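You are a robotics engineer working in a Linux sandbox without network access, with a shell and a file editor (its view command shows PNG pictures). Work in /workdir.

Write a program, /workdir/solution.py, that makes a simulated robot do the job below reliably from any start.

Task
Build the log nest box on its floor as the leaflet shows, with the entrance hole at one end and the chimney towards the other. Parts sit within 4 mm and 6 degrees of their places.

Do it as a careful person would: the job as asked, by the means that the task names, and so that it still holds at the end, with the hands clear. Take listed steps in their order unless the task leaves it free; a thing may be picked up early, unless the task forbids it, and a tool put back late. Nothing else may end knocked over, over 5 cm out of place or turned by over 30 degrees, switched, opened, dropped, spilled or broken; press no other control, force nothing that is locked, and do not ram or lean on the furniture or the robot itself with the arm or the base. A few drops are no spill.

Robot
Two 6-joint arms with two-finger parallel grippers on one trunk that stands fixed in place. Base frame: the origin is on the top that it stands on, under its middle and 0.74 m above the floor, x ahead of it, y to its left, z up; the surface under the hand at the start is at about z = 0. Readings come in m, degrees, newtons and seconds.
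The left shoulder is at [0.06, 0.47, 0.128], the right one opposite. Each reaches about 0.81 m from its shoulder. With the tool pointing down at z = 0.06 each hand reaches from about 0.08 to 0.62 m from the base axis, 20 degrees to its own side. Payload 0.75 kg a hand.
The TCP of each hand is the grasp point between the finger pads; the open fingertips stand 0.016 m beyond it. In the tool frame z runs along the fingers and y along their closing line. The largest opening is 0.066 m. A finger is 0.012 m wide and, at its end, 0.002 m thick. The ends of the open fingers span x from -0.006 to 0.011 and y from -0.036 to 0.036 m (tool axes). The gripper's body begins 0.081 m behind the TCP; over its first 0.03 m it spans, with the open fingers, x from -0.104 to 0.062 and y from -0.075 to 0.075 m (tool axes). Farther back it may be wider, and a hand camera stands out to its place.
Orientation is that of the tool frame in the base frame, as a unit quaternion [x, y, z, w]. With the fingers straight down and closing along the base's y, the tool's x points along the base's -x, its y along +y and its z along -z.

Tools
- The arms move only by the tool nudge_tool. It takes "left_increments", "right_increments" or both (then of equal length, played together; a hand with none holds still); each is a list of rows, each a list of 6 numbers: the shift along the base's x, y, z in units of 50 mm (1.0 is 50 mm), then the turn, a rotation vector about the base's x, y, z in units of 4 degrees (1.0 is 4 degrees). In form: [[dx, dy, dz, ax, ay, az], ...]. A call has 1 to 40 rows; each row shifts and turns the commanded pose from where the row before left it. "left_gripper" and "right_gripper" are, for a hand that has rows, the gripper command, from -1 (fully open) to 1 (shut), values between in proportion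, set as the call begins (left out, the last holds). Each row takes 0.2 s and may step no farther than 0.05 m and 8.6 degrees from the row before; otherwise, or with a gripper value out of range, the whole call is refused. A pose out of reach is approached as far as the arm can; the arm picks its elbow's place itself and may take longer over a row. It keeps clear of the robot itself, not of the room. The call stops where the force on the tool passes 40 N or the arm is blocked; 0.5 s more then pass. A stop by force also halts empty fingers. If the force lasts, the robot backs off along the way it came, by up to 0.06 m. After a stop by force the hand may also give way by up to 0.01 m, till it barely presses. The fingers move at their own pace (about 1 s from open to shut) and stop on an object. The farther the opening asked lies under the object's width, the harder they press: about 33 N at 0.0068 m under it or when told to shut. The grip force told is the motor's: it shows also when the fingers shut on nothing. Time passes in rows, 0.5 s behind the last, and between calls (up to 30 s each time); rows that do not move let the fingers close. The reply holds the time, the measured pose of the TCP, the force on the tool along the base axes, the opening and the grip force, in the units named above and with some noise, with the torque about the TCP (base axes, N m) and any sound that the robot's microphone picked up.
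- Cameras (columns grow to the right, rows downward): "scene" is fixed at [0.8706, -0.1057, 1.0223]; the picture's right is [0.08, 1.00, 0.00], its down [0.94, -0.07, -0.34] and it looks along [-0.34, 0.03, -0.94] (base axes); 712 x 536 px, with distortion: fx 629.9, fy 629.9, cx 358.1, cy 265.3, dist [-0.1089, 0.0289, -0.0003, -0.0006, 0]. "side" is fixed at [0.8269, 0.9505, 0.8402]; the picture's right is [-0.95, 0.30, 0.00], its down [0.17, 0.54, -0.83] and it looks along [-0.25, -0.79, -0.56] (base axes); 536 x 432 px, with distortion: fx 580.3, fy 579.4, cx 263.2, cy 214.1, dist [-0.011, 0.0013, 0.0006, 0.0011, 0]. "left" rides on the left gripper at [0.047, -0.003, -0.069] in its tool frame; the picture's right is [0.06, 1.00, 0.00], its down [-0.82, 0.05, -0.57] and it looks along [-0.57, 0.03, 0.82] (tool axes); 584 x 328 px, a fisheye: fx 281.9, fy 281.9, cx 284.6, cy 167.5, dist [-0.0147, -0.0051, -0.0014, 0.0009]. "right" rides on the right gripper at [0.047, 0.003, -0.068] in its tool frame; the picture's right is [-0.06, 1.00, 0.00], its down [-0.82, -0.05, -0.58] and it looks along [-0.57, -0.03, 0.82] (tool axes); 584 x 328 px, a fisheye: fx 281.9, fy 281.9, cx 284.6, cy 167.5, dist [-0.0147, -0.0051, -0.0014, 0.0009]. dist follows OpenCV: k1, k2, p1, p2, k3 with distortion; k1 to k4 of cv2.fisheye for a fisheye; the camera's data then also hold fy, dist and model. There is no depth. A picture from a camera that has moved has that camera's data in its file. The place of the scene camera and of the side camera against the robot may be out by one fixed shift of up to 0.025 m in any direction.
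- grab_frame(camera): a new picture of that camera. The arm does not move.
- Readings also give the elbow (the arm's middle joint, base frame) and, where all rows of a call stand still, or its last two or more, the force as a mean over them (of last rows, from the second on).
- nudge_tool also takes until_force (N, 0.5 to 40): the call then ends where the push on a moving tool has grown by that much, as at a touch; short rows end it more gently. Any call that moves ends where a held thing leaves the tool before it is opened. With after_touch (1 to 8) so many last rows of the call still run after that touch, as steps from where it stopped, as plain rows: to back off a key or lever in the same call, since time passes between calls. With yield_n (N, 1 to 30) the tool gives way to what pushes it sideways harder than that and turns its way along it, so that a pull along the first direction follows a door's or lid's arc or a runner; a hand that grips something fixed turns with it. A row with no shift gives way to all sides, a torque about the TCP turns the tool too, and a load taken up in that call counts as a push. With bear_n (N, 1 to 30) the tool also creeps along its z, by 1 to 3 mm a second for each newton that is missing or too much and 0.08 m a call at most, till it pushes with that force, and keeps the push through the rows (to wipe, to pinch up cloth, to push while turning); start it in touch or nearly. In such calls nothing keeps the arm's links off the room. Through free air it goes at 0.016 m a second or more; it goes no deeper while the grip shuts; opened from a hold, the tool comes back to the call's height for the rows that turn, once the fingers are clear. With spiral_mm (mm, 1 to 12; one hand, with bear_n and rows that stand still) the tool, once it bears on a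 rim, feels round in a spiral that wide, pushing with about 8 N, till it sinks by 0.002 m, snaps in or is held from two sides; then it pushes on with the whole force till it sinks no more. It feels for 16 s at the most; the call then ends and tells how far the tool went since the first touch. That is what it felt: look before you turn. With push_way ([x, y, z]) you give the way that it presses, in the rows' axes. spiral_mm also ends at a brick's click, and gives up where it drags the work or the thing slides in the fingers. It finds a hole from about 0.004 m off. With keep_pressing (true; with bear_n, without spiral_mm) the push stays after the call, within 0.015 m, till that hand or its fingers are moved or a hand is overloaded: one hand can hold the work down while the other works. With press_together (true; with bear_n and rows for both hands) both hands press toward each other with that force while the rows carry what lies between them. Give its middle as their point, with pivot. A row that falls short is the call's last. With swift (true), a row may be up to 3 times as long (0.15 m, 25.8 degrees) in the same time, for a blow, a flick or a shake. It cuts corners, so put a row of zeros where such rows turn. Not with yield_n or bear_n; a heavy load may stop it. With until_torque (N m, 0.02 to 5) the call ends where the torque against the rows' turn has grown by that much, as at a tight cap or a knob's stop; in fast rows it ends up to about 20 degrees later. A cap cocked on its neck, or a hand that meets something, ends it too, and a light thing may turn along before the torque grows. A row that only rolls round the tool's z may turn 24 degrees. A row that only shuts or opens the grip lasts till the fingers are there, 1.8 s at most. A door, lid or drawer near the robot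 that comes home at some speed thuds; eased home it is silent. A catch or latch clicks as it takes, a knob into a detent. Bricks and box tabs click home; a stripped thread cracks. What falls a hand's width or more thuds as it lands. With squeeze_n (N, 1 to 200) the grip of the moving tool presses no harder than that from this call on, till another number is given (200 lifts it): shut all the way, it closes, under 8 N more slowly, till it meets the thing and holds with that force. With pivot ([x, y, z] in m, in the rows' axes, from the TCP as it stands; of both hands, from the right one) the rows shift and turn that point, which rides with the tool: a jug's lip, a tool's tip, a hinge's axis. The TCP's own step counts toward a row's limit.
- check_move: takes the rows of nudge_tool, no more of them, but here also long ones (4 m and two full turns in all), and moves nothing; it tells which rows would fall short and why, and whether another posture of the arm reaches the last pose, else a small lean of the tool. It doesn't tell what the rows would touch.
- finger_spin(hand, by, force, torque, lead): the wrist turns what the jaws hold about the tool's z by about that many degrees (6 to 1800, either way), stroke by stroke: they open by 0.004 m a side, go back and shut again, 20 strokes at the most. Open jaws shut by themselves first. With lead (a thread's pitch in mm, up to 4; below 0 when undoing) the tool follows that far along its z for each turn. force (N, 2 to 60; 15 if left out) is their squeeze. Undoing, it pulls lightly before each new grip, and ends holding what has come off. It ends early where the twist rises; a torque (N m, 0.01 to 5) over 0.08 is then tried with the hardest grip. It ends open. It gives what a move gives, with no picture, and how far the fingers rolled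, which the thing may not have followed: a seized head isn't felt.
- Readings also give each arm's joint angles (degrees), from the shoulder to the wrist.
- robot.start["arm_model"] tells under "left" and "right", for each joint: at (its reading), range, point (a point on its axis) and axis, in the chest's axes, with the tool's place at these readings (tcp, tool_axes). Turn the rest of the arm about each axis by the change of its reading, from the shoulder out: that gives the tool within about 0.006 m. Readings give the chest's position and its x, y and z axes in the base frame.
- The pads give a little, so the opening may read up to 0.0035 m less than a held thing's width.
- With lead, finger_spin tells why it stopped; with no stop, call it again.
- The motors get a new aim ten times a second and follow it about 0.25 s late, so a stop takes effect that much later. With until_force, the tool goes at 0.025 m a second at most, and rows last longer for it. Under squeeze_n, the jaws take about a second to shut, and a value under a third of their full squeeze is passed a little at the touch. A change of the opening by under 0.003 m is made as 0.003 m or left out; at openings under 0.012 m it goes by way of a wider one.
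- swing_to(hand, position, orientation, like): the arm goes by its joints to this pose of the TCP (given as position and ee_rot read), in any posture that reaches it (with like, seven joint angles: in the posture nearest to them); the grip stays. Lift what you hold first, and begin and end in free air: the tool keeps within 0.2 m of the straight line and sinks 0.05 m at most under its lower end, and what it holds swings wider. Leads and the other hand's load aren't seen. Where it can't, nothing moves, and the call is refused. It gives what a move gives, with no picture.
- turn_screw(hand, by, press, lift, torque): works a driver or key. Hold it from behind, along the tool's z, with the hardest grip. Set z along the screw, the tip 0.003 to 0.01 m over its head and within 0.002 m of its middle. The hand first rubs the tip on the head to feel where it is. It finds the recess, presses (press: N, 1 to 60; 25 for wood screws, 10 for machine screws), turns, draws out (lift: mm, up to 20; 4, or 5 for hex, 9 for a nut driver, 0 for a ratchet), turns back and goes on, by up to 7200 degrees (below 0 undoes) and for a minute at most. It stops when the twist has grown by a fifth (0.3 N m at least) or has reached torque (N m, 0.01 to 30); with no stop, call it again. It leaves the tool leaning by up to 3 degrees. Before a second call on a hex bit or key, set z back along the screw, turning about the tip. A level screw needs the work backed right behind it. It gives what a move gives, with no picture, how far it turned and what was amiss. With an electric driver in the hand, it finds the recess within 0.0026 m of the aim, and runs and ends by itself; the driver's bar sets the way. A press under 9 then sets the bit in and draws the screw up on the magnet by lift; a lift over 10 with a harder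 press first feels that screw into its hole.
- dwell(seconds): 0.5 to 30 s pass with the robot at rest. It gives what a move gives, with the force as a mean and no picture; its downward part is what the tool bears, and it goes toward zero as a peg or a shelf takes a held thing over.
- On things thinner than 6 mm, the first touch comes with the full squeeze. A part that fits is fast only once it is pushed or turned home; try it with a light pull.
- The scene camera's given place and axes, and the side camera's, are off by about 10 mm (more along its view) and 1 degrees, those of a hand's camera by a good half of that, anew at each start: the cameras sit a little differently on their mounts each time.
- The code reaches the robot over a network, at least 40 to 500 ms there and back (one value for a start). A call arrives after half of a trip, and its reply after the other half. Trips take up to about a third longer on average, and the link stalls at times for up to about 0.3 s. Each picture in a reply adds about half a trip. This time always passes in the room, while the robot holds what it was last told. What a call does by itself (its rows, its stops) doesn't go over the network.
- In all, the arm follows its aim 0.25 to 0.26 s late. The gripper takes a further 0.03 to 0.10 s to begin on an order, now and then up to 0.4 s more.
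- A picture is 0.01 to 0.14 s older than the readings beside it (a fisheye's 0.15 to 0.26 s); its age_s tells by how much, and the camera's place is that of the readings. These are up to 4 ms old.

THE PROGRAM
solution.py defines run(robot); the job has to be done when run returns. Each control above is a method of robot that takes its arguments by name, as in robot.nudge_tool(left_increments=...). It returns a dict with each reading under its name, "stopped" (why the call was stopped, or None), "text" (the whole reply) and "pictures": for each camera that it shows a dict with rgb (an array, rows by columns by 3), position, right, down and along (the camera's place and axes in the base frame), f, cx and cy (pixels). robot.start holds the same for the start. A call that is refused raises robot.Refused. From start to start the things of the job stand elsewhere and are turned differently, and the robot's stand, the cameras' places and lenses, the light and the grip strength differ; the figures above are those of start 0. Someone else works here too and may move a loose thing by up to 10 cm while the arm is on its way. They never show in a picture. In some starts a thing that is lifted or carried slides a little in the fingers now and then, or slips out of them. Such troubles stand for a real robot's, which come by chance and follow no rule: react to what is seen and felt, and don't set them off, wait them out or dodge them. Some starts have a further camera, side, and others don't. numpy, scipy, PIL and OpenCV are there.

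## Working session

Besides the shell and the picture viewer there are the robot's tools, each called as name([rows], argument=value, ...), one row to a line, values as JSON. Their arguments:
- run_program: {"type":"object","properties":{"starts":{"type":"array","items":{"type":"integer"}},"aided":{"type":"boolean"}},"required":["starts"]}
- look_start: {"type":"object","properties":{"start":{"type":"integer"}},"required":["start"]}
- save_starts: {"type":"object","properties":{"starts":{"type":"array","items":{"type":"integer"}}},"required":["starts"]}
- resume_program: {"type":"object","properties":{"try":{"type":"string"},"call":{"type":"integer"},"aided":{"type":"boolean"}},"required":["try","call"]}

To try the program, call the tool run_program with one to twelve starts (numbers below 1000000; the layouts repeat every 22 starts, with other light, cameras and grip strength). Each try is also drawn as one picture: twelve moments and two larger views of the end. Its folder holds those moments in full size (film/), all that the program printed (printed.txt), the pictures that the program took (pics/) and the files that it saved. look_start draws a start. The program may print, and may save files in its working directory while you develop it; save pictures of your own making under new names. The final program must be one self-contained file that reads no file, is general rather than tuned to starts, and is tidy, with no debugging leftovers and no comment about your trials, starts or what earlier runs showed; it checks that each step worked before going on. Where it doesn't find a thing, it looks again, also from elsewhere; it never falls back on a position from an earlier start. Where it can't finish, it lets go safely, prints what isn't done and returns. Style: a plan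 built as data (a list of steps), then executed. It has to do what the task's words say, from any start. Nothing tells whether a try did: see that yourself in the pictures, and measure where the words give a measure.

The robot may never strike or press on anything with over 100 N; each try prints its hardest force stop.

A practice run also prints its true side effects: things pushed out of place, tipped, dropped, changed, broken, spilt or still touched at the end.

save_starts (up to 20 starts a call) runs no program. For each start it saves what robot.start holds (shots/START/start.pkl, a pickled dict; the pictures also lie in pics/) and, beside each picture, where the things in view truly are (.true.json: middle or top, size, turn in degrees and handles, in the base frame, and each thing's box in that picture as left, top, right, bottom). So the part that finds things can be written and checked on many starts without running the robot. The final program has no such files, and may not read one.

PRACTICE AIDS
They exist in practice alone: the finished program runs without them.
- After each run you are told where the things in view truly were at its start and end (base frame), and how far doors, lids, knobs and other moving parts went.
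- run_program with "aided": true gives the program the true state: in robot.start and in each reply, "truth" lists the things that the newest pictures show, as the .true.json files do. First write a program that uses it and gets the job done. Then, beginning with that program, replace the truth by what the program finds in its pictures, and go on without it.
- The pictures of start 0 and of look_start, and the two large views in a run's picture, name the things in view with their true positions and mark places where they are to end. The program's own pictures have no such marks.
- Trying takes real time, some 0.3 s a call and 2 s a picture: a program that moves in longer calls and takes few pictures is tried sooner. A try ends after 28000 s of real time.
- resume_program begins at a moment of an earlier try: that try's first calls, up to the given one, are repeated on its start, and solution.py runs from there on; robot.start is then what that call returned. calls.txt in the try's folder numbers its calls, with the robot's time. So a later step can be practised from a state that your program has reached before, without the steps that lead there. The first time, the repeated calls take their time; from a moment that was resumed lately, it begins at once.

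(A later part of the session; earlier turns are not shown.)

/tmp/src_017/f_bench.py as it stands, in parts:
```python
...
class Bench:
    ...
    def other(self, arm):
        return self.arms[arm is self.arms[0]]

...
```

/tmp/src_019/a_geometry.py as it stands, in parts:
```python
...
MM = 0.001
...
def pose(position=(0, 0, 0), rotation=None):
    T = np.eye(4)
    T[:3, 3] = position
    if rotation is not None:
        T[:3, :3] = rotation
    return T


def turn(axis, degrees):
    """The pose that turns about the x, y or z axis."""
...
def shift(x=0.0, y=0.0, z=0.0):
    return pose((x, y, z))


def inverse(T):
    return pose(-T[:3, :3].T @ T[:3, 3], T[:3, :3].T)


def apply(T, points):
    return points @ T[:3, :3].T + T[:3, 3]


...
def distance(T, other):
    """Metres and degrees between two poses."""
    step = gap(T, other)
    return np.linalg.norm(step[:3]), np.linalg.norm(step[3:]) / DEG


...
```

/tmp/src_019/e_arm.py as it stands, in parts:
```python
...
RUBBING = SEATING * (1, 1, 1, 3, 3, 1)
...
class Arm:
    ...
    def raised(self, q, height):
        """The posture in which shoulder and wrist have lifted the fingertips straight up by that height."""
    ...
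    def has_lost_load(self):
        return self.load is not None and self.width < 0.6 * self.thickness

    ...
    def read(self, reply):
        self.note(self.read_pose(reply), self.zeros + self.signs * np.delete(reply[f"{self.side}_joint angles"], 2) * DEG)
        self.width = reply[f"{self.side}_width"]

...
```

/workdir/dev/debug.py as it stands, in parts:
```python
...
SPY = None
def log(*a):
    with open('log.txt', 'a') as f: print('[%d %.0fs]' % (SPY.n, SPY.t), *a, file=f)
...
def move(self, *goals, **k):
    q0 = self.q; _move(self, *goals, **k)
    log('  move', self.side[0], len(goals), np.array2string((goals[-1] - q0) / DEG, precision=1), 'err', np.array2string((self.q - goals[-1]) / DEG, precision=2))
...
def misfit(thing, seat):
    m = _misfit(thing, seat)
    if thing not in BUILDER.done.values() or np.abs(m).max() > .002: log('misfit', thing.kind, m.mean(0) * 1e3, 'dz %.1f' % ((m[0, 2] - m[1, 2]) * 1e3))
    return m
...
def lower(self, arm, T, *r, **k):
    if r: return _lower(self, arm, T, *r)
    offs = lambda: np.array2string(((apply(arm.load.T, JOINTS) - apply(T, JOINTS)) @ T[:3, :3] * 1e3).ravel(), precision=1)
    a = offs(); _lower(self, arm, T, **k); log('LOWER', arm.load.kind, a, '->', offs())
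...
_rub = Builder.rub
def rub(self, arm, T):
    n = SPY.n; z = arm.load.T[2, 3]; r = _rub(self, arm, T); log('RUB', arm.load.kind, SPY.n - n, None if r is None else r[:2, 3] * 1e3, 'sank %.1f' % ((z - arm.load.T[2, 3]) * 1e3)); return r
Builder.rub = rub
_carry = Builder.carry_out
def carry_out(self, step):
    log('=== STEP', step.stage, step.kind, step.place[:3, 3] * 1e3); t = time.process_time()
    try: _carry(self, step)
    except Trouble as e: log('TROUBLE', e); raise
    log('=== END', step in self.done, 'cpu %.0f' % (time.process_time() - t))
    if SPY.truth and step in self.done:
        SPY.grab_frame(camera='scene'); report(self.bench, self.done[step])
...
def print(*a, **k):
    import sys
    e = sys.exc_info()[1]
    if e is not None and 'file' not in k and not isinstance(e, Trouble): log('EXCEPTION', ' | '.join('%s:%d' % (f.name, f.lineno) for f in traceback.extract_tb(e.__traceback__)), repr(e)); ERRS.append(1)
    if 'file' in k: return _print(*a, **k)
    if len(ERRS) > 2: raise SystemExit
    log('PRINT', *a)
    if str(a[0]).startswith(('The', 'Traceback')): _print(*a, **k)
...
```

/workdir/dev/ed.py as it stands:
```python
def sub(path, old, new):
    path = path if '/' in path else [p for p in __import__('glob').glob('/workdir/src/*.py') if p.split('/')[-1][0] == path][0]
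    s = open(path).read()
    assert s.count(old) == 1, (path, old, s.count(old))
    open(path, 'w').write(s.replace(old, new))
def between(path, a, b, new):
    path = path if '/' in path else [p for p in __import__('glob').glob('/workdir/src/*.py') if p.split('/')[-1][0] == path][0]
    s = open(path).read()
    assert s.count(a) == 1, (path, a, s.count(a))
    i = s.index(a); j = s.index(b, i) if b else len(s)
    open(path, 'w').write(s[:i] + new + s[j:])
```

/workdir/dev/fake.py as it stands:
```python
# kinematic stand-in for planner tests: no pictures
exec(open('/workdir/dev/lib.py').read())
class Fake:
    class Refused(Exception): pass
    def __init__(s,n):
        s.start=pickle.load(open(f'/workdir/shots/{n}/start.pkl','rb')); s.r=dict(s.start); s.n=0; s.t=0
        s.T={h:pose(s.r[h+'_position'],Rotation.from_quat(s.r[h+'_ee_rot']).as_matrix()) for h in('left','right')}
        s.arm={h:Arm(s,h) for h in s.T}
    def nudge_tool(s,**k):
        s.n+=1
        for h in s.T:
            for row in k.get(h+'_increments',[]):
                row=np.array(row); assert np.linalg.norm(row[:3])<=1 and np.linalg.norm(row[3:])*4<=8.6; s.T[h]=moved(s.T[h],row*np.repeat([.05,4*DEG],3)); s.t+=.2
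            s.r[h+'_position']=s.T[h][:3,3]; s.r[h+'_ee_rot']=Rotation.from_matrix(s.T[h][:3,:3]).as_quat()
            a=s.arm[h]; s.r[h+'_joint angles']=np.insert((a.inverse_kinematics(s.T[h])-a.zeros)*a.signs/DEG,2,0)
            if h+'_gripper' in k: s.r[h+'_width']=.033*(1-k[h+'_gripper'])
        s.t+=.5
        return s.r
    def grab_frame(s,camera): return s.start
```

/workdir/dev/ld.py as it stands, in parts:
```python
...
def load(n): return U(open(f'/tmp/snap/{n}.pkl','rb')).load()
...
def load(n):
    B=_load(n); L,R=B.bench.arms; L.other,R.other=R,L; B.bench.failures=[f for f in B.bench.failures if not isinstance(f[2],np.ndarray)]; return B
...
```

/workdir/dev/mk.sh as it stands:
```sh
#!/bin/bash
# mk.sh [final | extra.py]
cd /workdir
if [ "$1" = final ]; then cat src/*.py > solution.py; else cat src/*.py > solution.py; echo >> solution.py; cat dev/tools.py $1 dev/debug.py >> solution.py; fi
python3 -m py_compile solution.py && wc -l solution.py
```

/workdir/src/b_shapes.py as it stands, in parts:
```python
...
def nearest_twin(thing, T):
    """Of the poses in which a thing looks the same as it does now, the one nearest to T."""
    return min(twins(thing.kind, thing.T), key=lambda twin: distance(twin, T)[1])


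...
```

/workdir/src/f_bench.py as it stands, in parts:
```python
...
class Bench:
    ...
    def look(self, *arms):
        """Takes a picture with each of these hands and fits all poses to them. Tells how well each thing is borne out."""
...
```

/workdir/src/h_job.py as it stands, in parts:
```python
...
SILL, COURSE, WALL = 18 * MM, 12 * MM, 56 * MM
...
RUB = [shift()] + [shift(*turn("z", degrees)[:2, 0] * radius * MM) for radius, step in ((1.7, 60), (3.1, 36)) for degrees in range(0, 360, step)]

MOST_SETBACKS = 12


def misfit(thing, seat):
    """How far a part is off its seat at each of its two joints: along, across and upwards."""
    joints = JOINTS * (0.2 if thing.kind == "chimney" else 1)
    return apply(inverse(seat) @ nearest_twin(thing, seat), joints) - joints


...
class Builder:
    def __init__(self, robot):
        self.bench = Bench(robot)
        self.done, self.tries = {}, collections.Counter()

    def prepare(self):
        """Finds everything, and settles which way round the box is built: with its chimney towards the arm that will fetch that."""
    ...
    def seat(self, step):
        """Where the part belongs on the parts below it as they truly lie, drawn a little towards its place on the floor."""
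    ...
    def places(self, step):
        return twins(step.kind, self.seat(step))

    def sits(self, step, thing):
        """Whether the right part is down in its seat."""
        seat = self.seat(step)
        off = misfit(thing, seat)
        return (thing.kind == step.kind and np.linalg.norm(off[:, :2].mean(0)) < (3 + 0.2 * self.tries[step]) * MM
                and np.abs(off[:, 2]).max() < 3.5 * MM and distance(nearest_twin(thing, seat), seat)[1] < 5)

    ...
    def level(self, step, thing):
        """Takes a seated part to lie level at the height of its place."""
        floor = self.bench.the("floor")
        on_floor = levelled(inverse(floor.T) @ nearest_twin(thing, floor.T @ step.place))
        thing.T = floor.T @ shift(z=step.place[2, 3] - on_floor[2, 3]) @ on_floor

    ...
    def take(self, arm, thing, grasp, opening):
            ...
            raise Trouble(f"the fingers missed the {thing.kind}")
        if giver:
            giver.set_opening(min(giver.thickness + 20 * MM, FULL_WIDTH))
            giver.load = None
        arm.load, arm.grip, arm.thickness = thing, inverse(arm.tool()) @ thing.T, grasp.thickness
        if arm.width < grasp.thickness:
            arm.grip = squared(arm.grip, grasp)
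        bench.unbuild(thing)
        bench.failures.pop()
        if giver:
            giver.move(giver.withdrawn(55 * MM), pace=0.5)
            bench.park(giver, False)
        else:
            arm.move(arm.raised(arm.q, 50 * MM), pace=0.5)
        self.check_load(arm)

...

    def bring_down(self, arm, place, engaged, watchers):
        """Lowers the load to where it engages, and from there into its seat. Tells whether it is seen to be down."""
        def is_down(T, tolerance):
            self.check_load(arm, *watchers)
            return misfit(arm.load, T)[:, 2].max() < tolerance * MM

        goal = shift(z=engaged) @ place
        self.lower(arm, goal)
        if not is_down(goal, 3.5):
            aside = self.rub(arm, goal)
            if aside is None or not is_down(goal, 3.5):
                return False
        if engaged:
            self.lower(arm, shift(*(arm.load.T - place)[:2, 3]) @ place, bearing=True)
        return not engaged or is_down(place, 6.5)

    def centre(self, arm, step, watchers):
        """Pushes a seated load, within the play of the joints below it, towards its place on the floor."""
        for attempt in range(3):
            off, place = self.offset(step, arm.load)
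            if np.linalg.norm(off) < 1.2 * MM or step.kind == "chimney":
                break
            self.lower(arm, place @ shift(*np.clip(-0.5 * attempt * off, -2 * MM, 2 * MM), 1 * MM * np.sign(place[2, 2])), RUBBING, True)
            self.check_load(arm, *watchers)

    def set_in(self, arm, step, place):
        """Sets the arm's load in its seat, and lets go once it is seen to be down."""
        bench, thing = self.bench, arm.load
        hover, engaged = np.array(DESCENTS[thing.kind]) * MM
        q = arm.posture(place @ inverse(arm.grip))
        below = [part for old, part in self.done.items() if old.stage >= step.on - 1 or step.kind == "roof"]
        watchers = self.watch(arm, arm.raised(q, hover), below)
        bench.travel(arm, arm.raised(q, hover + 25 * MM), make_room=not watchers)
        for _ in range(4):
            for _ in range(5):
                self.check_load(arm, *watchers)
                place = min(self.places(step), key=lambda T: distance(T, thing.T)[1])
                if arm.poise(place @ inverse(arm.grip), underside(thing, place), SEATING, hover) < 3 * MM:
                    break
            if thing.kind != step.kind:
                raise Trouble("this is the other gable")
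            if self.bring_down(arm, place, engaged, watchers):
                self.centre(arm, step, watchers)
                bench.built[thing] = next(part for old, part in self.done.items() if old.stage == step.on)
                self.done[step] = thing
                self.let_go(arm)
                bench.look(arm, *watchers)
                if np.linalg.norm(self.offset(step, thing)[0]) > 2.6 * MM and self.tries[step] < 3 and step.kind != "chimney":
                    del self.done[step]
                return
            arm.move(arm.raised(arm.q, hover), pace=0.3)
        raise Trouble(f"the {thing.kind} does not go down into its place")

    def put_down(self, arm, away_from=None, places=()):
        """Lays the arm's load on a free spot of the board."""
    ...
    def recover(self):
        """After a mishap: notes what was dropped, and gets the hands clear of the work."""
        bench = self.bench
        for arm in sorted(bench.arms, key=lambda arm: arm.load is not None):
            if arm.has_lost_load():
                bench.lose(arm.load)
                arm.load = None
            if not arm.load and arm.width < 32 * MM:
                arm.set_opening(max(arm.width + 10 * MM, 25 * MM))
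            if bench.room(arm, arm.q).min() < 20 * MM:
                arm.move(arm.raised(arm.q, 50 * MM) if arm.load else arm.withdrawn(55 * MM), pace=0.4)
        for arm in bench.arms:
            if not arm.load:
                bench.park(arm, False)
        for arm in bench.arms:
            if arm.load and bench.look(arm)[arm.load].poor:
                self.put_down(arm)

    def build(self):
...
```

```bash
cd /workdir; cat > /tmp/q.py <<'EOF'
import glob,re
for d in sorted(glob.glob('runs/019_*')+glob.glob('runs/020_*')+glob.glob('runs/018_*')+glob.glob('runs/017_*')):
    try: L=open(d+'/log.txt').read().split('\n')
    except: continue
    last=None
    for i,l in enumerate(L):
        if ' misfit ' in l: last=l
        if ' RUB ' in l:
            nxt=[x for x in L[i+1:i+12] if ' misfit ' in x][:1]
            print(d[5:], last.split('] ',1)[1], '|', l.split('] ',1)[1], '|', nxt[0].split('] ',1)[1][7:] if nxt else '')
EOF
python3 /tmp/q.py | cut -c1-190
```

```text
017_start14 misfit log [-1.2 -1.   3.1] dz 1.3 | RUB log 5 [-1.7  0. ] sank 3.2 | log [ 0.  -1.  -0.2] dz -0.6
017_start14 misfit entrance gable [0.1 2.9 6.2] dz 1.3 | RUB entrance gable 3 [0.9 1.5] sank 3.0 | entrance gable [1.5 2.2 4.4] dz -2.4
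017_start15 misfit log [-1.1 -1.1  3.9] dz 0.0 | RUB log 2 [1.7 0. ] sank 3.5 | log [-1.2 -0.7 -0. ] dz -0.1
017_start15 misfit ridge pole [ 1.3 -0.6  1.9] dz -9.7 | RUB ridge pole 1 [0. 0.] sank 5.4 | ridge pole [-0.8 -1.2 -3.6] dz -7.3
017_start15 misfit ridge pole [ 1.1 -1.1  1.7] dz -10.5 | RUB ridge pole 17 None sank 2.1 | ridge pole [-1.4 -0.9 -5. ] dz 0.5
017_start16 misfit entrance gable [-0.5 -2.5  5.8] dz -0.5 | RUB entrance gable 4 [-0.8  1.5] sank 6.6 | entrance gable [ 0.4 -1.1  0.3] dz 0.2
017_start20 misfit log [-0.8  0.8  4.7] dz -1.9 | RUB log 2 [1.7 0. ] sank 3.4 | log [-1.4  1.1  3.5] dz -2.3
017_start20 misfit log [1.1 0.8 3.7] dz 0.6 | RUB log 1 [0. 0.] sank 3.8 | log [ 0.8  0.5 -0.2] dz 0.3
017_start20 misfit plain gable [-1.3 -0.4  5.5] dz -2.2 | RUB plain gable 3 [0.9 1.5] sank 5.5 | plain gable [ 0.4 -0.  -0.2] dz -3.9
017_start42 misfit log [-0.9  1.   5.3] dz -1.2 | RUB log 5 [-1.7  0. ] sank 3.9 | log [-0.8  0.   1.2] dz -0.2
017_start42 misfit log [-0.9  0.6  4. ] dz -0.6 | RUB log 12 [-2.5  1.8] sank 3.8 | log [-0.9 -0.3  0.2] dz -0.8
017_start42 misfit log [ 0.3 -1.4  4.2] dz -0.8 | RUB log 1 [0. 0.] sank 4.0 | log [ 0.4 -1.   0.3] dz -0.0
017_start42 misfit entrance gable [-0.3 -2.1  3.4] dz 0.6 | RUB entrance gable 1 [0. 0.] sank 3.8 | entrance gable [-0.2 -0.8 -0.3] dz 0.7
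017_start500001 misfit log [-0.8 -0.9  3.4] dz 0.9 | RUB log 4 [-0.8  1.5] sank 4.1 | log [ 0.5 -0.2 -0.3] dz -0.2
017_start500001 misfit log [1.2 1.7 5.1] dz -0.2 | RUB log 1 [0. 0.] sank 5.0 | log [0.1 0.4 0.3] dz 0.3
017_start500001 misfit entrance gable [-0.3 -0.8  2.4] dz -3.2 | RUB entrance gable 4 [-0.8  1.5] sank 2.9 | entrance gable [-1.5 -2.2  0.4] dz 0.2
017_start500002 misfit log [-1.5 -1.3  5. ] dz 0.8 | RUB log 1 [0. 0.] sank 5.1 | log [ 0.5 -0.2  0.3] dz 0.3
017_start500002 misfit log [-1.1 -0.8  4.2] dz -0.6 | RUB log 5 [-1.7  0. ] sank 3.6 | log [-0.4 -0.8  0.6] dz -1.6
017_start500002 misfit log [-0.5  1.2  1.9] dz 3.4 | RUB log 17 None sank 1.9 | log [ 1.1  0.5 -0.4] dz -0.2
017_start500002 misfit log [-2.   1.2  5. ] dz 1.1 | RUB log 1 [0. 0.] sank 5.0 | log [-1.  -0.7 -0. ] dz 0.1
017_start6 misfit log [-0.6 -1.   3.4] dz 3.7 | RUB log 8 [3.1 0. ] sank 2.8 | log [-0.8 -0.8  0.5] dz 1.3
017_start6 misfit entrance gable [0.7 1.7 4.2] dz 0.9 | RUB entrance gable 3 [0.9 1.5] sank 3.3 | entrance gable [0.6 1.4 1.1] dz 1.0
018_start14 misfit log [-0.3  1.2  2.5] dz 4.1 | RUB log 17 None sank 1.8 | log [-0.3  0.2  0.3] dz 0.8
018_start15 misfit log [ 1.8 -1.5  4.4] dz -0.6 | RUB log 5 [-1.7  0. ] sank 4.2 | log [-0.2  0.2 -0.1] dz -0.0
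018_start15 misfit log [-0.5  0.3  5. ] dz -0.9 | RUB log 1 [0. 0.] sank 4.3 | log [ 0.6 -0.5  0.4] dz -0.0
018_start18 misfit log [-1.5  1.   3.8] dz 1.0 | RUB log 5 [-1.7  0. ] sank 3.3 | log [-0.5 -0.2  0. ] dz 0.2
018_start18 misfit log [-0.9 -1.4  4.2] dz 0.9 | RUB log 5 [-1.7  0. ] sank 4.1 | log [ 0.6 -0.8 -0.1] dz 0.2
018_start18 misfit entrance gable [0.6 1.8 5.6] dz 1.2 | RUB entrance gable 1 [0. 0.] sank 4.4 | entrance gable [0.7 0.1 1.3] dz 0.7
018_start18 misfit ridge pole [ 0.3 -0.3  0.5] dz 15.0 | RUB ridge pole 8 [3.1 0. ] sank 3.0 | ridge pole [ 1.8  1.1 -2.9] dz 10.0
018_start42 misfit log [-0.9  0.6  4.1] dz -1.8 | RUB log 1 [0. 0.] sank 3.1 | log [-1.1  0.5  1.2] dz -0.7
018_start42 misfit log [ 1.3 -1.3  3.6] dz -0.7 | RUB log 1 [0. 0.] sank 3.3 | log [ 1.2 -0.8  0.3] dz -0.3
018_start42 misfit log [-1.7 -1.2  3.8] dz -0.1 | RUB log 1 [0. 0.] sank 3.3 | log [-1.2 -0.9  0.1] dz -0.4
018_start42 misfit chimney [-0.1  1.   7.8] dz 0.8 | RUB chimney 1 [0. 0.] sank 10.9 | chimney [ 0.4  0.2 -3.1] dz 0.2
018_start500001 misfit log [-0.4  1.4  3.5] dz 0.5 | RUB log 2 [1.7 0. ] sank 3.1 | log [-0.7  1.4  0.2] dz -0.3
018_start500001 misfit log [-4.4 -0.7  6.2] dz 0.3 | RUB log 17 None sank 0.6 | log [-2.7  0.6  6.6] dz 2.3
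018_start500001 misfit log [-2.7  0.6  6.6] dz 2.3 | RUB log 3 [0.9 1.5] sank 5.9 | log [-2.1  0.2  0. ] dz -0.7
018_start500002 misfit log [-1.  -1.4  4.3] dz -1.1 | RUB log 4 [-0.8  1.5] sank 5.5 | log [ 0.8  0.3 -0.2] dz -0.5
018_start500002 misfit log [-1.5 -1.6  5.2] dz -0.3 | RUB log 1 [0. 0.] sank 3.7 | log [-0.3  0.1  0.7] dz 0.1
018_start500002 misfit log [-1.7  1.1  4.5] dz 0.2 | RUB log 1 [0. 0.] sank 4.4 | log [-0.4 -1.   0.2] dz 0.6
018_start500002 misfit log [-1.6 -1.5  4.8] dz -1.6 | RUB log 2 [1.7 0. ] sank 4.2 | log [-2.1 -2.   0.7] dz -1.1
018_start500002 misfit log [-1.1  1.1  4.3] dz 1.2 | RUB log 1 [0. 0.] sank 3.8 | log [-1.2  0.5  0.6] dz 0.8
019_start100 misfit ridge pole [2.7 1.2 2.2] dz -9.8 | RUB ridge pole 1 [0. 0.] sank 6.5 | ridge pole [-0.3  0.5 -4.4] dz -7.6
019_start100 misfit roof [-3.  -2.2  4.8] dz 3.1 | RUB roof 1 [0. 0.] sank 4.0 | roof [-1.6 -0.8  0.7] dz 1.5
019_start100 misfit chimney [-1.5 -1.4  8.8] dz -0.7 | RUB chimney 8 [3.1 0. ] sank 10.9 | chimney [ 0.7 -1.6 -2.4] dz -0.5
019_start101 misfit log [-1.3  0.9  3.6] dz 0.8 | RUB log 1 [0. 0.] sank 4.3 | log [-0.3  0.  -0.3] dz -0.2
019_start101 misfit log [-0.2  1.2  4.3] dz -0.1 | RUB log 1 [0. 0.] sank 3.3 | log [-0.1  1.1  0.6] dz 0.1
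019_start102 misfit log [0.3 0.3 3.8] dz 0.3 | RUB log 1 [0. 0.] sank 3.3 | log [0.8 0.6 0.1] dz 0.9
019_start103 misfit entrance gable [0.7 2.1 4.9] dz -1.6 | RUB entrance gable 3 [0.9 1.5] sank 3.0 | entrance gable [0.5 0.9 0.7] dz -2.1
019_start104 misfit log [-0.6 -0.7  4. ] dz -0.8 | RUB log 2 [1.7 0. ] sank 3.5 | log [-0.4 -0.2  0.1] dz -0.3
019_start105 misfit log [-1.1 -1.   4.1] dz 0.7 | RUB log 3 [0.9 1.5] sank 4.1 | log [ 0.  -0.5 -0.2] dz 0.4
019_start105 misfit entrance gable [-1.2 -2.3  5.4] dz 0.4 | RUB entrance gable 6 [-0.9 -1.5] sank 4.1 | entrance gable [-2.1  0.5  2. ] dz 2.1
019_start105 misfit ridge pole [ 0.2 -0.3  1.7] dz 6.7 | RUB ridge pole 2 [1.7 0. ] sank 5.3 | ridge pole [ 0.8 -0.4 -3.9] dz 7.1
019_start106 misfit log [-1.6 -1.4  4.8] dz 0.4 | RUB log 6 [-0.9 -1.5] sank 4.1 | log [-0.4 -0.3  0.7] dz -0.6
019_start106 misfit ridge pole [-0.9  0.3  4. ] dz -14.6 | RUB ridge pole 8 [3.1 0. ] sank 3.1 | ridge pole [-2.8 -2.1  1.2] dz -17.5
019_start107 misfit log [ 0.5 -0.4  3.7] dz 0.0 | RUB log 5 [-1.7  0. ] sank 3.8 | log [0.1 0.6 0.1] dz 0.7
019_start107 misfit log [-1.  -0.7  4.1] dz -0.4 | RUB log 2 [1.7 0. ] sank 3.4 | log [-1.  -0.9  0.5] dz -0.5
019_start107 misfit log [-1.1 -1.   4.1] dz -0.1 | RUB log 2 [1.7 0. ] sank 3.9 | log [-1.1 -1.   0.3] dz 0.3
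019_start107 misfit log [-1.2  2.1  4.6] dz 0.5 | RUB log 2 [1.7 0. ] sank 4.5 | log [-0.4  2.3  0.3] dz -0.2
019_start107 misfit ridge pole [-0.5  0.4  1.4] dz -17.4 | RUB ridge pole 12 [-2.5  1.8] sank 3.2 | ridge pole [-1.3 -4.5 -1.5] dz -14.2
019_start107 misfit chimney [-1.1 -0.4  8.1] dz -0.2 | RUB chimney 1 [0. 0.] sank 14.9 | chimney [-0.5  0.8 -6.7] dz 0.1
019_start108 misfit log [0.4 0.3 2.5] dz 4.2 | RUB log 17 None sank 0.9 | log [0.7 0.3 0.1] dz -0.4
019_start108 misfit chimney [-2.1 -1.7 10. ] dz -1.1 | RUB chimney 15 [-1.  -2.9] sank 19.7 | chimney [ 1.6 -2.4 -9.6] dz -1.6
019_start109 misfit log [ 1.1 -1.3  3.5] dz -0.1 | RUB log 5 [-1.7  0. ] sank 3.6 | log [ 0.3  0.3 -0.6] dz -0.2
019_start109 misfit log [-1.1  3.4  5.3] dz 0.5 | RUB log 10 [1.  2.9] sank 5.3 | log [-1.5 -0.5 -0.1] dz 0.6
019_start109 misfit entrance gable [-1.7 -3.3  6. ] dz 0.3 | RUB entrance gable 4 [-0.8  1.5] sank 3.0 | entrance gable [-0.8 -1.5  3.8] dz 1.1
019_start109 misfit entrance gable [-1.9 -3.2  5.8] dz 2.6 | RUB entrance gable 10 [1.  2.9] sank 3.1 | entrance gable [-2.2 -2.8  3.6] dz 6.0
019_start110 misfit log [ 0.8 -0.8  3.5] dz -0.7 | RUB log 1 [0. 0.] sank 3.5 | log [ 0.1  0.1 -0.5] dz -0.0
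019_start110 misfit log [ 1.  -0.5  4. ] dz -0.4 | RUB log 2 [1.7 0. ] sank 3.7 | log [ 1.1 -0.8  0.2] dz -0.1
020_start111 misfit log [-0.6  2.5  5. ] dz 0.6 | RUB log 4 [-0.8  1.5] sank 5.2 | log [-0.1 -0.3 -0.3] dz 0.3
020_start111 misfit chimney [0.9 0.2 9.8] dz 0.1 | RUB chimney 2 [1.7 0. ] sank 15.2 | chimney [-0.6 -1.8 -1.4] dz -0.0
020_start112 misfit log [-1.3  1.4  4.3] dz 1.0 | RUB log 3 [0.9 1.5] sank 4.3 | log [-0.5  0.5  1.6] dz 0.2
020_start112 misfit log [ 0.9 -0.7  3.8] dz -0.5 | RUB log 4 [-0.8  1.5] sank 3.8 | log [0.4 0.3 0.2] dz -0.7
020_start112 misfit entrance gable [0.9 1.  3.1] dz -3.5 | RUB entrance gable 4 [-0.8  1.5] sank 3.0 | entrance gable [1.2 2.8 0.2] dz -1.7
020_start112 misfit ridge pole [-3.6 -1.2  6.7] dz -1.9 | RUB ridge pole 1 [0. 0.] sank 5.9 | ridge pole [ 2.9 -0.4 -0.3] dz -12.1
020_start112 misfit ridge pole [-1.4 -0.5  5.1] dz -1.2 | RUB ridge pole 1 [0. 0.] sank 3.2 | ridge pole [-0.7 -0.3  2. ] dz -1.9
020_start113 misfit log [ 1.6 -1.9  4.6] dz -0.5 | RUB log 4 [-0.8  1.5] sank 4.3 | log [ 1.3 -0.9  0.3] dz 0.1
020_start113 misfit ridge pole [0.6 0.8 6. ] dz 0.1 | RUB ridge pole 1 [0. 0.] sank 6.7 | ridge pole [ 1.3 -0.  -0.8] dz -0.1
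020_start114 misfit log [ 1.5 -0.9  4.4] dz -0.8 | RUB log 1 [0. 0.] sank 4.3 | log [ 0.8 -0.4 -0.2] dz 0.1
020_start114 misfit chimney [-0.3  0.   8.9] dz -0.4 | RUB chimney 2 [1.7 0. ] sank 14.7 | chimney [ 0.6 -0.2 -6.4] dz 0.6
020_start115 misfit log [-0.3 -1.   3.8] dz -1.3 | RUB log 6 [-0.9 -1.5] sank 2.9 | log [-0.2 -0.2  0.7] dz -2.6
020_start115 misfit log [-0.7 -0.8  2.4] dz 4.4 | RUB log 6 [-0.9 -1.5] sank 5.1 | log [-0.   0.4 -2.6] dz 5.1
020_start115 misfit log [-0.1  1.   4.8] dz -1.1 | RUB log 1 [0. 0.] sank 3.8 | log [-0.2  0.3  0.9] dz -0.9
020_start115 misfit log [0.7 0.4 3.6] dz 0.7 | RUB log 1 [0. 0.] sank 2.9 | log [0.4 0.  0.3] dz 1.0
020_start115 misfit log [-0.5 -0.2  3.3] dz -0.6 | RUB log 17 None sank 1.9 | log [-0.4  0.1  0.3] dz 0.1
020_start117 misfit log [-0.4  1.3  4.4] dz 0.2 | RUB log 4 [-0.8  1.5] sank 3.5 | log [ 1.1 -0.1  0.2] dz -0.0
020_start118 misfit entrance gable [-1.6 -2.6  5.1] dz -0.7 | RUB entrance gable 1 [0. 0.] sank 4.6 | entrance gable [-1.6 -1.8  0.9] dz -1.1
020_start118 misfit chimney [-1.8 -1.2  9.1] dz -0.5 | RUB chimney 1 [0. 0.] sank 14.1 | chimney [-1.3  0.6 -4.2] dz -0.6
020_start119 misfit log [-0.6 -0.8  3.7] dz -0.2 | RUB log 3 [0.9 1.5] sank 4.3 | log [ 0.7 -0.6 -0.1] dz -0.2
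020_start119 misfit log [-0.6  0.8  3.6] dz 0.6 | RUB log 2 [1.7 0. ] sank 2.8 | log [-0.4  1.2  0.5] dz 1.7
020_start120 misfit log [-1.5  0.9  3.7] dz 0.2 | RUB log 5 [-1.7  0. ] sank 3.4 | log [ 0.  -0.3 -0.3] dz -0.4
020_start121 misfit log [-0.3 -0.5  3.9] dz -0.4 | RUB log 5 [-1.7  0. ] sank 3.3 | log [-0.  -0.1  0. ] dz -0.5
020_start121 misfit plain gable [-2.1 -1.   5.1] dz -1.3 | RUB plain gable 1 [0. 0.] sank 3.7 | plain gable [-2.2 -0.8  1.5] dz -1.6
020_start121 misfit ridge pole [-0.  -0.9  9.1] dz -3.8 | RUB ridge pole 1 [0. 0.] sank 4.3 | ridge pole [ 0.4 -0.5  4.8] dz -10.2
020_start121 misfit ridge pole [ 1.2 -0.8  2.8] dz -12.9 | RUB ridge pole 17 None sank 1.0 | ridge pole [ 0.4 -0.1  2.9] dz -12.7
020_start121 misfit ridge pole [1.7 0.1 3.5] dz -10.8 | RUB ridge pole 17 None sank 1.4 | ridge pole [ 1.8 -0.5  5.8] dz -7.4
020_start121 misfit ridge pole [ 1.8 -0.5  5.8] dz -7.4 | RUB ridge pole 1 [0. 0.] sank 2.9 | ridge pole [-0.7 -0.5  2.7] dz -12.9
020_start121 misfit chimney [ 0.1 -1.3  8.5] dz 0.7 | RUB chimney 1 [0. 0.] sank 8.9 | chimney [ 0.1 -1.1 -0.5] dz 0.5
```

```bash
cd /workdir; ls runs/020_start121 | head -30; cat dev/stats.py; cat dev/ends.py; for d in runs/019_* runs/020_*; do echo $d $(grep -a "misfit chimney" $d/log.txt | tail -2 | cut -d']' -f2- | tr '\n' '|'); done
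```

```text
calls.txt
film
film.png
log.txt
ov
pics
printed.txt
solution.py
tape.pkl
import sys,re
for d in sys.argv[1:]:
    L=open(d+'/log.txt').read().split('\n'); c={}; mode=None
    for l in L:
        m=re.search(r'\] > (set_in|put_down) (\w+)',l)
        if m: mode=m.group(1); side=m.group(2)[0].upper()
        m=re.search(r'\] LOWER ([a-z ]+?) \[',l)
        if m and mode=='set_in': c[m.group(1).split()[-1]]=c.get(m.group(1).split()[-1],'')+side.lower()
        m=re.search(r'\] RUB ([a-z ]+?) (\d+) (\S+)',l)
        if m: c[m.group(1).split()[-1]]+='(%s%s)'%(m.group(2),'X'*(m.group(3)=='None'))
    print(d[5:],'logs',len(re.findall('[lr]',c.get('log',''))),c.get('log','').count('('),c.get('log','').count('X'),*['%s:%s'%(k,c.get(k)) for k in('gable','pole','roof','chimney')])
import sys,glob,cv2,json,numpy as np,re
ims=[]
for d in sys.argv[1:]:
    P=sorted(glob.glob(d+'/pics/*.png'),key=lambda p:int(re.search(r'pics/(\d+)',p).group(1)))
    sc=[p for p in P if 'scene' in p][-1]; im=cv2.imread(sc); j=json.load(open(sc[:-4]+'.json'))
    v=np.array([.44,-.07,.12])-np.array(j['position']); z=v@j['along']; u=j['cx']+j['f']*(v@j['right'])/z; w=j['cy']+j['f']*(v@j['down'])/z
    r=int(j['f']*.17/z); c=cv2.getRectSubPix(im,(2*r,2*r),(float(u),float(w))); c=cv2.resize(c,(300,300),interpolation=cv2.INTER_CUBIC)
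    cv2.putText(c,d.split('start')[-1],(4,20),0,.7,(0,255,255),2); ims.append(c)
while len(ims)%4: ims.append(ims[0]*0)
cv2.imwrite('v/a.png',np.vstack([np.hstack(ims[i:i+4]) for i in range(0,len(ims),4)]))
runs/019_start100 misfit chimney [-0.1 -1.5 0.1] dz -0.1| misfit chimney [-0.2 0.2 0.2] dz -0.1|
runs/019_start101 misfit chimney [-0.2 0.7 1.2] dz -0.4| misfit chimney [-0.1 0.7 1.2] dz -0.4|
runs/019_start102 misfit chimney [ 1.4 0.3 -0.5] dz -0.6| misfit chimney [ 1. 0.9 -0.9] dz -0.6|
runs/019_start103 misfit chimney [ 0.6 -0.4 0.5] dz -0.3| misfit chimney [-0.7 -0. 0.5] dz -0.3|
runs/019_start104 misfit chimney [2.1 0.8 1.5] dz -0.7| misfit chimney [2. 0.9 1.5] dz -0.7|
runs/019_start105 misfit chimney [-0.4 1.4 2.6] dz 0.3| misfit chimney [-0.7 1.4 2.6] dz 0.3|
runs/019_start106 misfit chimney [ 0.6 -0.4 0.1] dz 0.5| misfit chimney [0.4 0.6 0.1] dz 0.5|
runs/019_start107 misfit chimney [-0.4 0.6 1.7] dz 0.3| misfit chimney [-0.1 1.6 1.7] dz 0.3|
runs/019_start108 misfit chimney [ 2.9 -1.7 0.9] dz -1.4| misfit chimney [1.7 2.9 0. ] dz 0.0|
runs/019_start109 misfit chimney [0.9 0.7 1.8] dz 0.0| misfit chimney [ 2. -0.3 1.8] dz -0.0|
runs/019_start110 misfit chimney [-0.2 -2.3 0. ] dz -0.2| misfit chimney [-2.3 0.2 0. ] dz -0.0|
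runs/020_start111 misfit chimney [-2.2 -1.4 0.8] dz 0.1| misfit chimney [-2.2 -1.4 0. ] dz 0.0|
runs/020_start112 misfit chimney [ 1.7 -0.8 -0.2] dz -0.1| misfit chimney [ 0.9 -0.7 -0.2] dz -0.1|
runs/020_start113 misfit chimney [-0.2 -0.1 1.2] dz -0.1| misfit chimney [0. 0.1 1.1] dz -0.1|
runs/020_start114 misfit chimney [1. 0.7 0.2] dz 0.4| misfit chimney [1.5 0.9 0.5] dz 0.4|
runs/020_start115 misfit chimney [1.5 0.7 1.7] dz -0.6| misfit chimney [ 0.8 -0.7 1.7] dz -0.6|
runs/020_start116 misfit chimney [-0.5 0.9 1.1] dz 0.2| misfit chimney [-0.5 1.1 1.1] dz 0.2|
runs/020_start117
runs/020_start118 misfit chimney [-1.8 1.1 3.9] dz -0.4| misfit chimney [-1.8 1. 3.9] dz -0.4|
runs/020_start119 misfit chimney [-0.2 -0.1 2.5] dz -0.4| misfit chimney [-0.3 0.4 2.5] dz -0.4|
runs/020_start120 misfit chimney [ 2.2 -1. 0.4] dz -0.6| misfit chimney [-2.2 1. 0. ] dz -0.0|
runs/020_start121 misfit chimney [ 2.9 -1.8 0.4] dz 0.0| misfit chimney [1.8 2.9 0. ] dz 0.0|
```

```bash
cd /workdir; for s in 020_start118 020_start121; do echo == $s; awk '/=== STEP 11/{p=1} p' runs/$s/log.txt | grep -av "move" | tail -42 | cut -c1-210; done
```

```text
== 020_start118
[621 1033s] === STEP 11 chimney [ 40.2   0.  216.6]
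[621 1033s] > take left chimney  
[623 1043s] look  l 100/108 d[-0.5  0.3  0.3  0.4  0.4 -0.2] floor 0/0 0.1s
[626 1046s] look  l 173/179 d[ 0.  -0.1  0.4 -0.2 -0.2 -0. ] floor 0/0 0.1s
[630 1053s]   opening l 0.0 -> 24.9
[632 1055s] look  l 112/128 d[-0.   0.2  0.1  0.   0.  -0. ] load 44/52 g[-1.5  0.3  1.4 -0.4 -1.8  0.3] floor 0/0 0.1s
[632 1055s] > set_in left chimney 
[632 1055s] > watch left  
[637 1072s] look  +S l 134/155 d[-0.6  1.   0.9 -0.1  0.2 -0.4] load 49/53 g[-0.   0.1  0.9  0.7  1.8  0.1] r 330/359 d[-0.3  0.3 -0.2  0.1  0.1 -0.1] floor 8/11 MOVED leaflet [ 1.4 -2.9 -0.  -0.   0.   2.6] 0.
[641 1075s] look  +S l 209/238 d[ 0.2 -0.4  1.4 -0.1 -0.3  0.1] load 55/80 g[ 2.1 -0.4 -0.5 -0.6  5.6  0.1] r 318/372 d[-0.8  0.2 -0.6  0.1 -0.1 -0.1] floor 10/11 1.0s
[644 1083s] LOWER chimney [-0.9 -1.9 12.8 -0.9  0.3 14.9] -> [-0.6 -1.2  8.1 -0.6 -0.5 10.8]
[647 1083s] look  +S l 165/197 d[-1.2 -0.1 -1.1  0.3 -0.  -0.1] load 51/79 g[-1.1  0.1 -0.1  0.  -4.  -0.2] r 304/362 d[ 0.1  0.1 -0.1 -0.  -0.1 -0. ] floor 9/12 0.9s
[647 1083s] misfit chimney [-1.8 -1.2  9.1] dz -0.5
[648 1086s] RUB chimney 1 [0. 0.] sank 14.1
[651 1086s] look  +S l 176/221 d[-0.1 -0.6 -0.5  0.1 -0.1  0. ] load 62/81 g[-0.3  0.  -1.3 -0.7  0.5 -0.1] r 302/340 d[-0.1  0.3 -0.1 -0.  -0.   0. ] floor 8/12 1.0s
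[651 1086s] misfit chimney [-1.3  0.6 -4.2] dz -0.6
[652 1088s] LOWER chimney [ 0.  -0.9  5.4 -0.   0.9  8.2] -> [-0.4 -0.3  3.1 -0.5  0.7  6. ]
[655 1088s] look  +S l 186/219 d[-0.  -0.3 -0.   0.1  0.  -0. ] load 60/76 g[ 1.1  0.1 -0.1  0.4 -2.4 -0.2] r 296/332 d[-0.1  0.2 -0.2 -0.  -0.1  0. ] floor 9/12 1.0s
[655 1088s] misfit chimney [-1.8  1.1  3.9] dz -0.4
[655 1088s] > centre left chimney 
[655 1088s] misfit chimney [-1.8  1.   3.9] dz -0.4
[655 1088s] > let_go left
[656 1092s]   opening l 35.5 -> 35.9
[660 1094s] look  +S l 135/149 d[ 0.1 -0.4  0.4 -0.2  0.1  0. ] r 279/317 d[-0.2  0.2  0.1  0.  -0.   0. ] floor 8/12 MOVED chimney [ 0.6 -1.  -2.8  3.8  1.   1.2] 0.9s
[660 1094s] === END True cpu 10
[661 1094s] glance scene
[661 1094s] > park left
[662 1102s] > park right
[663 1106s] PRINT The nest box is built. No part is seen more than 1.7 mm beside its place.
== 020_start121
[903 1446s] === STEP 11 chimney [ 40.2   0.  216.6]
[903 1446s] > take left chimney  
[905 1456s] look  l 168/168 d[ 1.   0.   0.7  0.1 -0.1  0. ] floor 0/0 0.1s
[908 1459s] look  l 187/198 d[-0.1 -0.1  0.3  0.   0.  -0. ] floor 0/0 0.1s
[910 1463s]   opening l 0.0 -> 25.3
[912 1465s] look  l 167/184 d[ 0.1 -0.1  0.1  0.  -0.1 -0. ] load 76/93 g[ 0.1  0.1  0.5 -0.1 -0.3 -0.1] floor 0/0 0.1s
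[912 1465s] > set_in left chimney 
[912 1465s] > watch left  
[916 1474s] look  +S l 223/258 d[-1.3 -0.7 -0.   0.  -0.2  0.1] load 51/53 g[-1.3 -0.1  0.6  0.5  3.8  0.3] r 345/397 d[-0.1  0.   0.   0.  -0.  -0.1] floor 13/20 1.1s
[920 1477s] look  +S l 256/289 d[-0.6  0.2 -0.2  0.  -0.1  0. ] load 73/83 g[ 0.1 -0.1  0.5  0.9 -2.2 -0. ] r 355/407 d[-0.1 -0.1 -0.1  0.   0.  -0.1] floor 15/20 1.1s
[924 1480s] look  +S l 251/284 d[-0.3  0.1 -1.2  0.2  0.1 -0. ] load 67/84 g[-0.3  0.1  0.2 -0.3  0.3  0.3] r 350/413 d[-0.  -0.1  0.2 -0.  -0.  -0. ] floor 13/20 1.0s
[925 1485s] LOWER chimney [-0.3 -4.1 11.9 -0.3 -1.6  9.1] -> [-0.1 -1.7  9.1 -0.1 -0.6  6. ]
[928 1485s] look  +S l 249/286 d[-0.1  0.   1.  -0.1 -0.1  0. ] load 72/86 g[-0.  -0.   0.   0.1  0.1  0.2] r 354/415 d[-0.  -0.1 -0.3  0.   0.  -0. ] floor 14/20 1.0s
[928 1485s] misfit chimney [ 0.1 -1.3  8.5] dz 0.7
[929 1488s] RUB chimney 1 [0. 0.] sank 8.9
[932 1488s] look  +S l 251/284 d[ 0.1  0.1 -0.2  0.  -0.   0. ] load 73/88 g[-0.1  0.   0.2  0.1 -0.2  0.1] r 343/404 d[-0.1 -0.1 -0.   0.   0.  -0. ] floor 12/20 1.0s
[932 1488s] misfit chimney [ 0.1 -1.1 -0.5] dz 0.5
[933 1491s] LOWER chimney [ 0.   0.1 11.6 -0.  -0.1  9.4] -> [ 0.2 -0.6  1.   0.2 -0.5  0.4]
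[936 1491s] look  +S l 258/286 d[-0.2 -0.3  0.1 -0.   0.   0. ] load 70/77 g[ 0.2 -0.  -0.2 -0.2  0.  -0.1] r 357/401 d[ 0.   0.1 -0.1  0.   0.  -0.1] floor 15/20 1.1s
[936 1491s] misfit chimney [ 0.7 -1.8  0.7] dz 0.1
[936 1491s] > centre left chimney 
[936 1491s] misfit chimney [ 2.6 -1.5  0.8] dz 0.1
[936 1491s] > let_go left
[937 1494s]   opening l 35.5 -> 35.2
[941 1496s] look  +S l 204/228 d[-0.4 -0.3 -0.4  0.  -0.1 -0.1] r 350/420 d[ 0.   0.   0.1  0.   0.  -0. ] floor 14/21 0.9s
[941 1496s] misfit chimney [ 2.9 -1.8  0.4] dz 0.0
[941 1496s] === END True cpu 11
[942 1496s] glance scene
[942 1496s] > park left
[943 1504s] > park right
[944 1508s] misfit ridge pole [-1.2  1.9  0. ] dz -0.0
[944 1508s] misfit chimney [1.8 2.9 0. ] dz 0.0
[944 1508s] PRINT The nest box is built. No part is seen more than 3.4 mm beside its place.
```

```bash
cd /workdir; cat > /tmp/e2.py <<'EOF'
exec(open('/workdir/dev/ed.py').read())
sub('h', """MOST_SETBACKS = 12
""", """# A part that keeps catching at one end is aimed, try by try, so many mm towards that end and degrees about the other.
DODGES = (1.6, 0), (1.6, 0.7), (1.6, -0.7), (3, 0), (-1.6, 0), (0, 0)

MOST_SETBACKS = 12
""")
sub('h', """    return apply(inverse(seat) @ nearest_twin(thing, seat), joints) - joints
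""", """    return (apply(inverse(seat) @ nearest_twin(thing, seat), joints) - joints) * (1, 1, np.sign(seat[2, 2]))


def high_end(thing, seat):
    \"\"\"The end at which a part is caught, 1 or -1 along its seat, or 0 if it lies about level.\"\"\"
    rise, = np.diff(misfit(thing, seat)[:, 2])
    return np.sign(rise) * (abs(rise) > 7 * MM)
""")
sub('h', """        self.done, self.tries = {}, collections.Counter()
""", """        self.done, self.tries = {}, collections.Counter()
        self.snags, self.fumbled = collections.defaultdict(list), None
""")
sub('h', """    def sits(self, step, thing):
""", """    def aim(self, step, thing):
        \"\"\"The seat as the part is turned, or a pose a little beside it once the part has caught at one end.\"\"\"
        place, snags = min(self.places(step), key=lambda T: distance(T, thing.T)[1]), self.snags[step]
        if not snags:
            return place
        end, (along, degrees) = np.sign(place[:3, 0] @ snags[-1]), DODGES[(len(snags) - 1) % len(DODGES)]
        return place @ shift(-end * WALL) @ turn("z", degrees) @ shift(end * (WALL + along * MM))

    def sits(self, step, thing):
""")
sub('h', """        bench.failures.pop()
""", """        bench.failures.pop()
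        self.fumbled = None
""")
between('h', "    def rub(self, arm, T):", "    def bring_down(", '''    def rub(self, arm, T):
        """Rubs the load round on a rim, or only presses one that is caught at one end. Tells whether it sinks towards that pose."""
        rim = arm.load.T[2, 3]
        for aside in RUB[:1] if high_end(arm.load, T) else RUB:
            self.lower(arm, aside @ T, RUBBING, True)
            if arm.load.T[2, 3] < rim - 2.7 * MM or arm.has_lost_load():
                return True
        return False

''')
sub('h', """        if not is_down(goal, 3.5):
            aside = self.rub(arm, goal)
            if aside is None or not is_down(goal, 3.5):
                return False
""", """        if not (is_down(goal, 3.5) or self.rub(arm, goal) and is_down(goal, 3.5)):
            return False
""")
sub('h', """            if np.linalg.norm(off) < 1.2 * MM or step.kind == "chimney":
""", """            if np.linalg.norm(off) < (2 if step.kind == "chimney" else 1.2) * MM:
""")
sub('h', """                place = min(self.places(step), key=lambda T: distance(T, thing.T)[1])
                if arm.poise""", """                place = self.aim(step, thing)
                if arm.poise""")
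sub('h', """                return
            arm.move(arm.raised(arm.q, hover), pace=0.3)
""", """                return
            if high_end(thing, place):
                self.snags[step].append(high_end(thing, place) * place[:3, 0])
            arm.move(arm.raised(arm.q, hover), pace=0.3)
""")
sub('h', """            if arm.load and bench.look(arm)[arm.load].poor:
                self.put_down(arm)
""", """            if arm.load and (bench.look(arm)[arm.load].poor or arm.load is self.fumbled):
                self.put_down(arm)
            self.fumbled = arm.load or self.fumbled
""")
sub('h', '''"""After a mishap: notes what was dropped, and gets the hands clear of the work."""''', '''"""After a mishap: notes what was dropped, gets the hands clear, and puts down a load that is ill held or has failed twice."""''')
sub('dev/debug.py', "log('RUB', arm.load.kind, SPY.n - n, None if r is None else r[:2, 3] * 1e3,", "log('RUB', arm.load.kind, SPY.n - n, r or None,")
EOF
python3 /tmp/e2.py; dev/mk.sh; cat dev/u8.py | head -30; cat dev/v9.py | head -30; ls -t dev | head -12
```

```text
2363 solution.py
# dry run of the planner with perfect perception
exec(open('/workdir/dev/fake.py').read())
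import traceback
class Good: poor=False; good=True; expected=100
def dry(n,verbose):
    r=Fake(n); B=Builder(r); b=B.bench
    for a in b.arms: a.sag_and_play=lambda q:(0,0); a.aim=a.inverse_kinematics(r.T[a.side]); a.learn_drag=lambda *k:None
    def survey():
        b.first_sight('scene')
        raw=json.load(open(f'shots/{n}/pics/000_scene.true.json'))['things']
        tr=truth_things(raw); f=[t for t in tr if t.kind=='floor'][0]; d=f.T[:3,3]-b.the('floor').T[:3,3]
        keep=[t for t in b.things if t.kind in('board','leaflet','roof','chimney') or n==20 and 'gable' in t.kind]
        if n==20: tr=[t for t in tr if 'gable' not in t.kind]
        for t in keep: t.T=shift(d[0],d[1])@t.T
        b.things=keep+tr; b.close_up=View(r.start['pictures']['left'])
        for k in b.missing: b.missing[k]=0
        for arm in b.arms: arm.move(arm.raised(arm.q, 80 * MM), b.parked(arm), opening=FULL_WIDTH)
    b.survey=survey; b.glance=lambda:None; b.inspect=lambda:None
    class S(dict):
        def __missing__(s,k): return Good
    b.look=lambda *a:S()
    def watched(arm):
        def move(*goals,**k):
            import sys as _s; who=_s._getframe(1).f_code.co_name; worst=[1,1]
            if who=='travel':
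                for a,c in zip((arm.q,)+goals,goals):
                    for q in np.linspace(a,c,8):
                        worst[0]=min(worst[0],clearance(arm.body(q)+arm.cargo(q),arm.other.body()+arm.other.cargo(),.03))
                if worst[0]<.014: out.append('NEAR%.0f'%(worst[0]*1e3)); cnt['near%.0f'%(worst[0]*1e3)]+=1
            Arm.move(arm,*goals,**k)
exec(open('/workdir/dev/replay.py').read())
from scipy.optimize import least_squares
S=[]
for d in sys.argv[1:]:
  r=Replay(d)
  for side in 'left','right':
    a=Arm(r,side); T=a.frames(a.aim)[-1]; R=[]; way=np.zeros(6); c=a.aim
    for name,k,rep in r.tape:
        if name=='nudge_tool' and side+'_increments' in k:
            if rep['stopped']: break
            run=np.zeros(6)
            for row in k[side+'_increments']:
                T=moved(T,np.array(row)*np.repeat([.05,4*DEG],3)); c2=a.inverse_kinematics(T); dd=c2-c; c=c2
                run=np.where((np.abs(dd)>1e-4)&(dd*run<0),dd,run+dd)
            q=a.zeros+a.signs*np.delete(rep[side+'_joint angles'],2)*DEG
            if np.abs(k[side+'_increments'][-1]).max()==0 and a.frames(q)[-1][2,3]>.075: R.append((T,q,np.sign(run)*(np.abs(run)>2.5*DEG)))
    if len(R)>6: S.append((a,R))
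def weight(q):
    (s, s3, s4), (c, c3, c4) = (f([q[1] + q[2], q[3], q[4]]) for f in (np.sin, np.cos))
    elbow = 3.7 * s + 0.8 * (s * c4 + c * c3 * s4)
    return np.array([0, 6 * np.sin(q[1]) + elbow, elbow, -0.8 * s * s3 * s4, 0.8 * (c * s4 + s * c3 * c4), 0])
def res(p,flat=True):
    out=[]
    for i,(a,R) in enumerate(S):
        o=p[30+6*i:36+6*i]
        for T,q,w in R:
            c=a.inverse_kinematics(pose(T[:3,3]+o[:3]*MM,T[:3,:3]@cv2.Rodrigues(o[3:]*DEG)[0])); W=weight(q)
            e=(q-c)/DEG-(p[:6]+p[6:12]*W-w*(p[12:18]+p[18:24]*np.abs(W))); out.append(np.where(w!=0,e,np.nan))
    out=np.array(out)
    return np.concatenate([np.nan_to_num(out).ravel(),p[30:]*np.tile([.05]*3+[.4]*3,len(S)),p[:30]*.02,p[:6]*.5]) if flat else out
debug.py
neither.py
tints.py
stats.py
pine.py
sol_019.py
ends.py
ld.py
u8.py
z9.py
z8.py
z7.py
```

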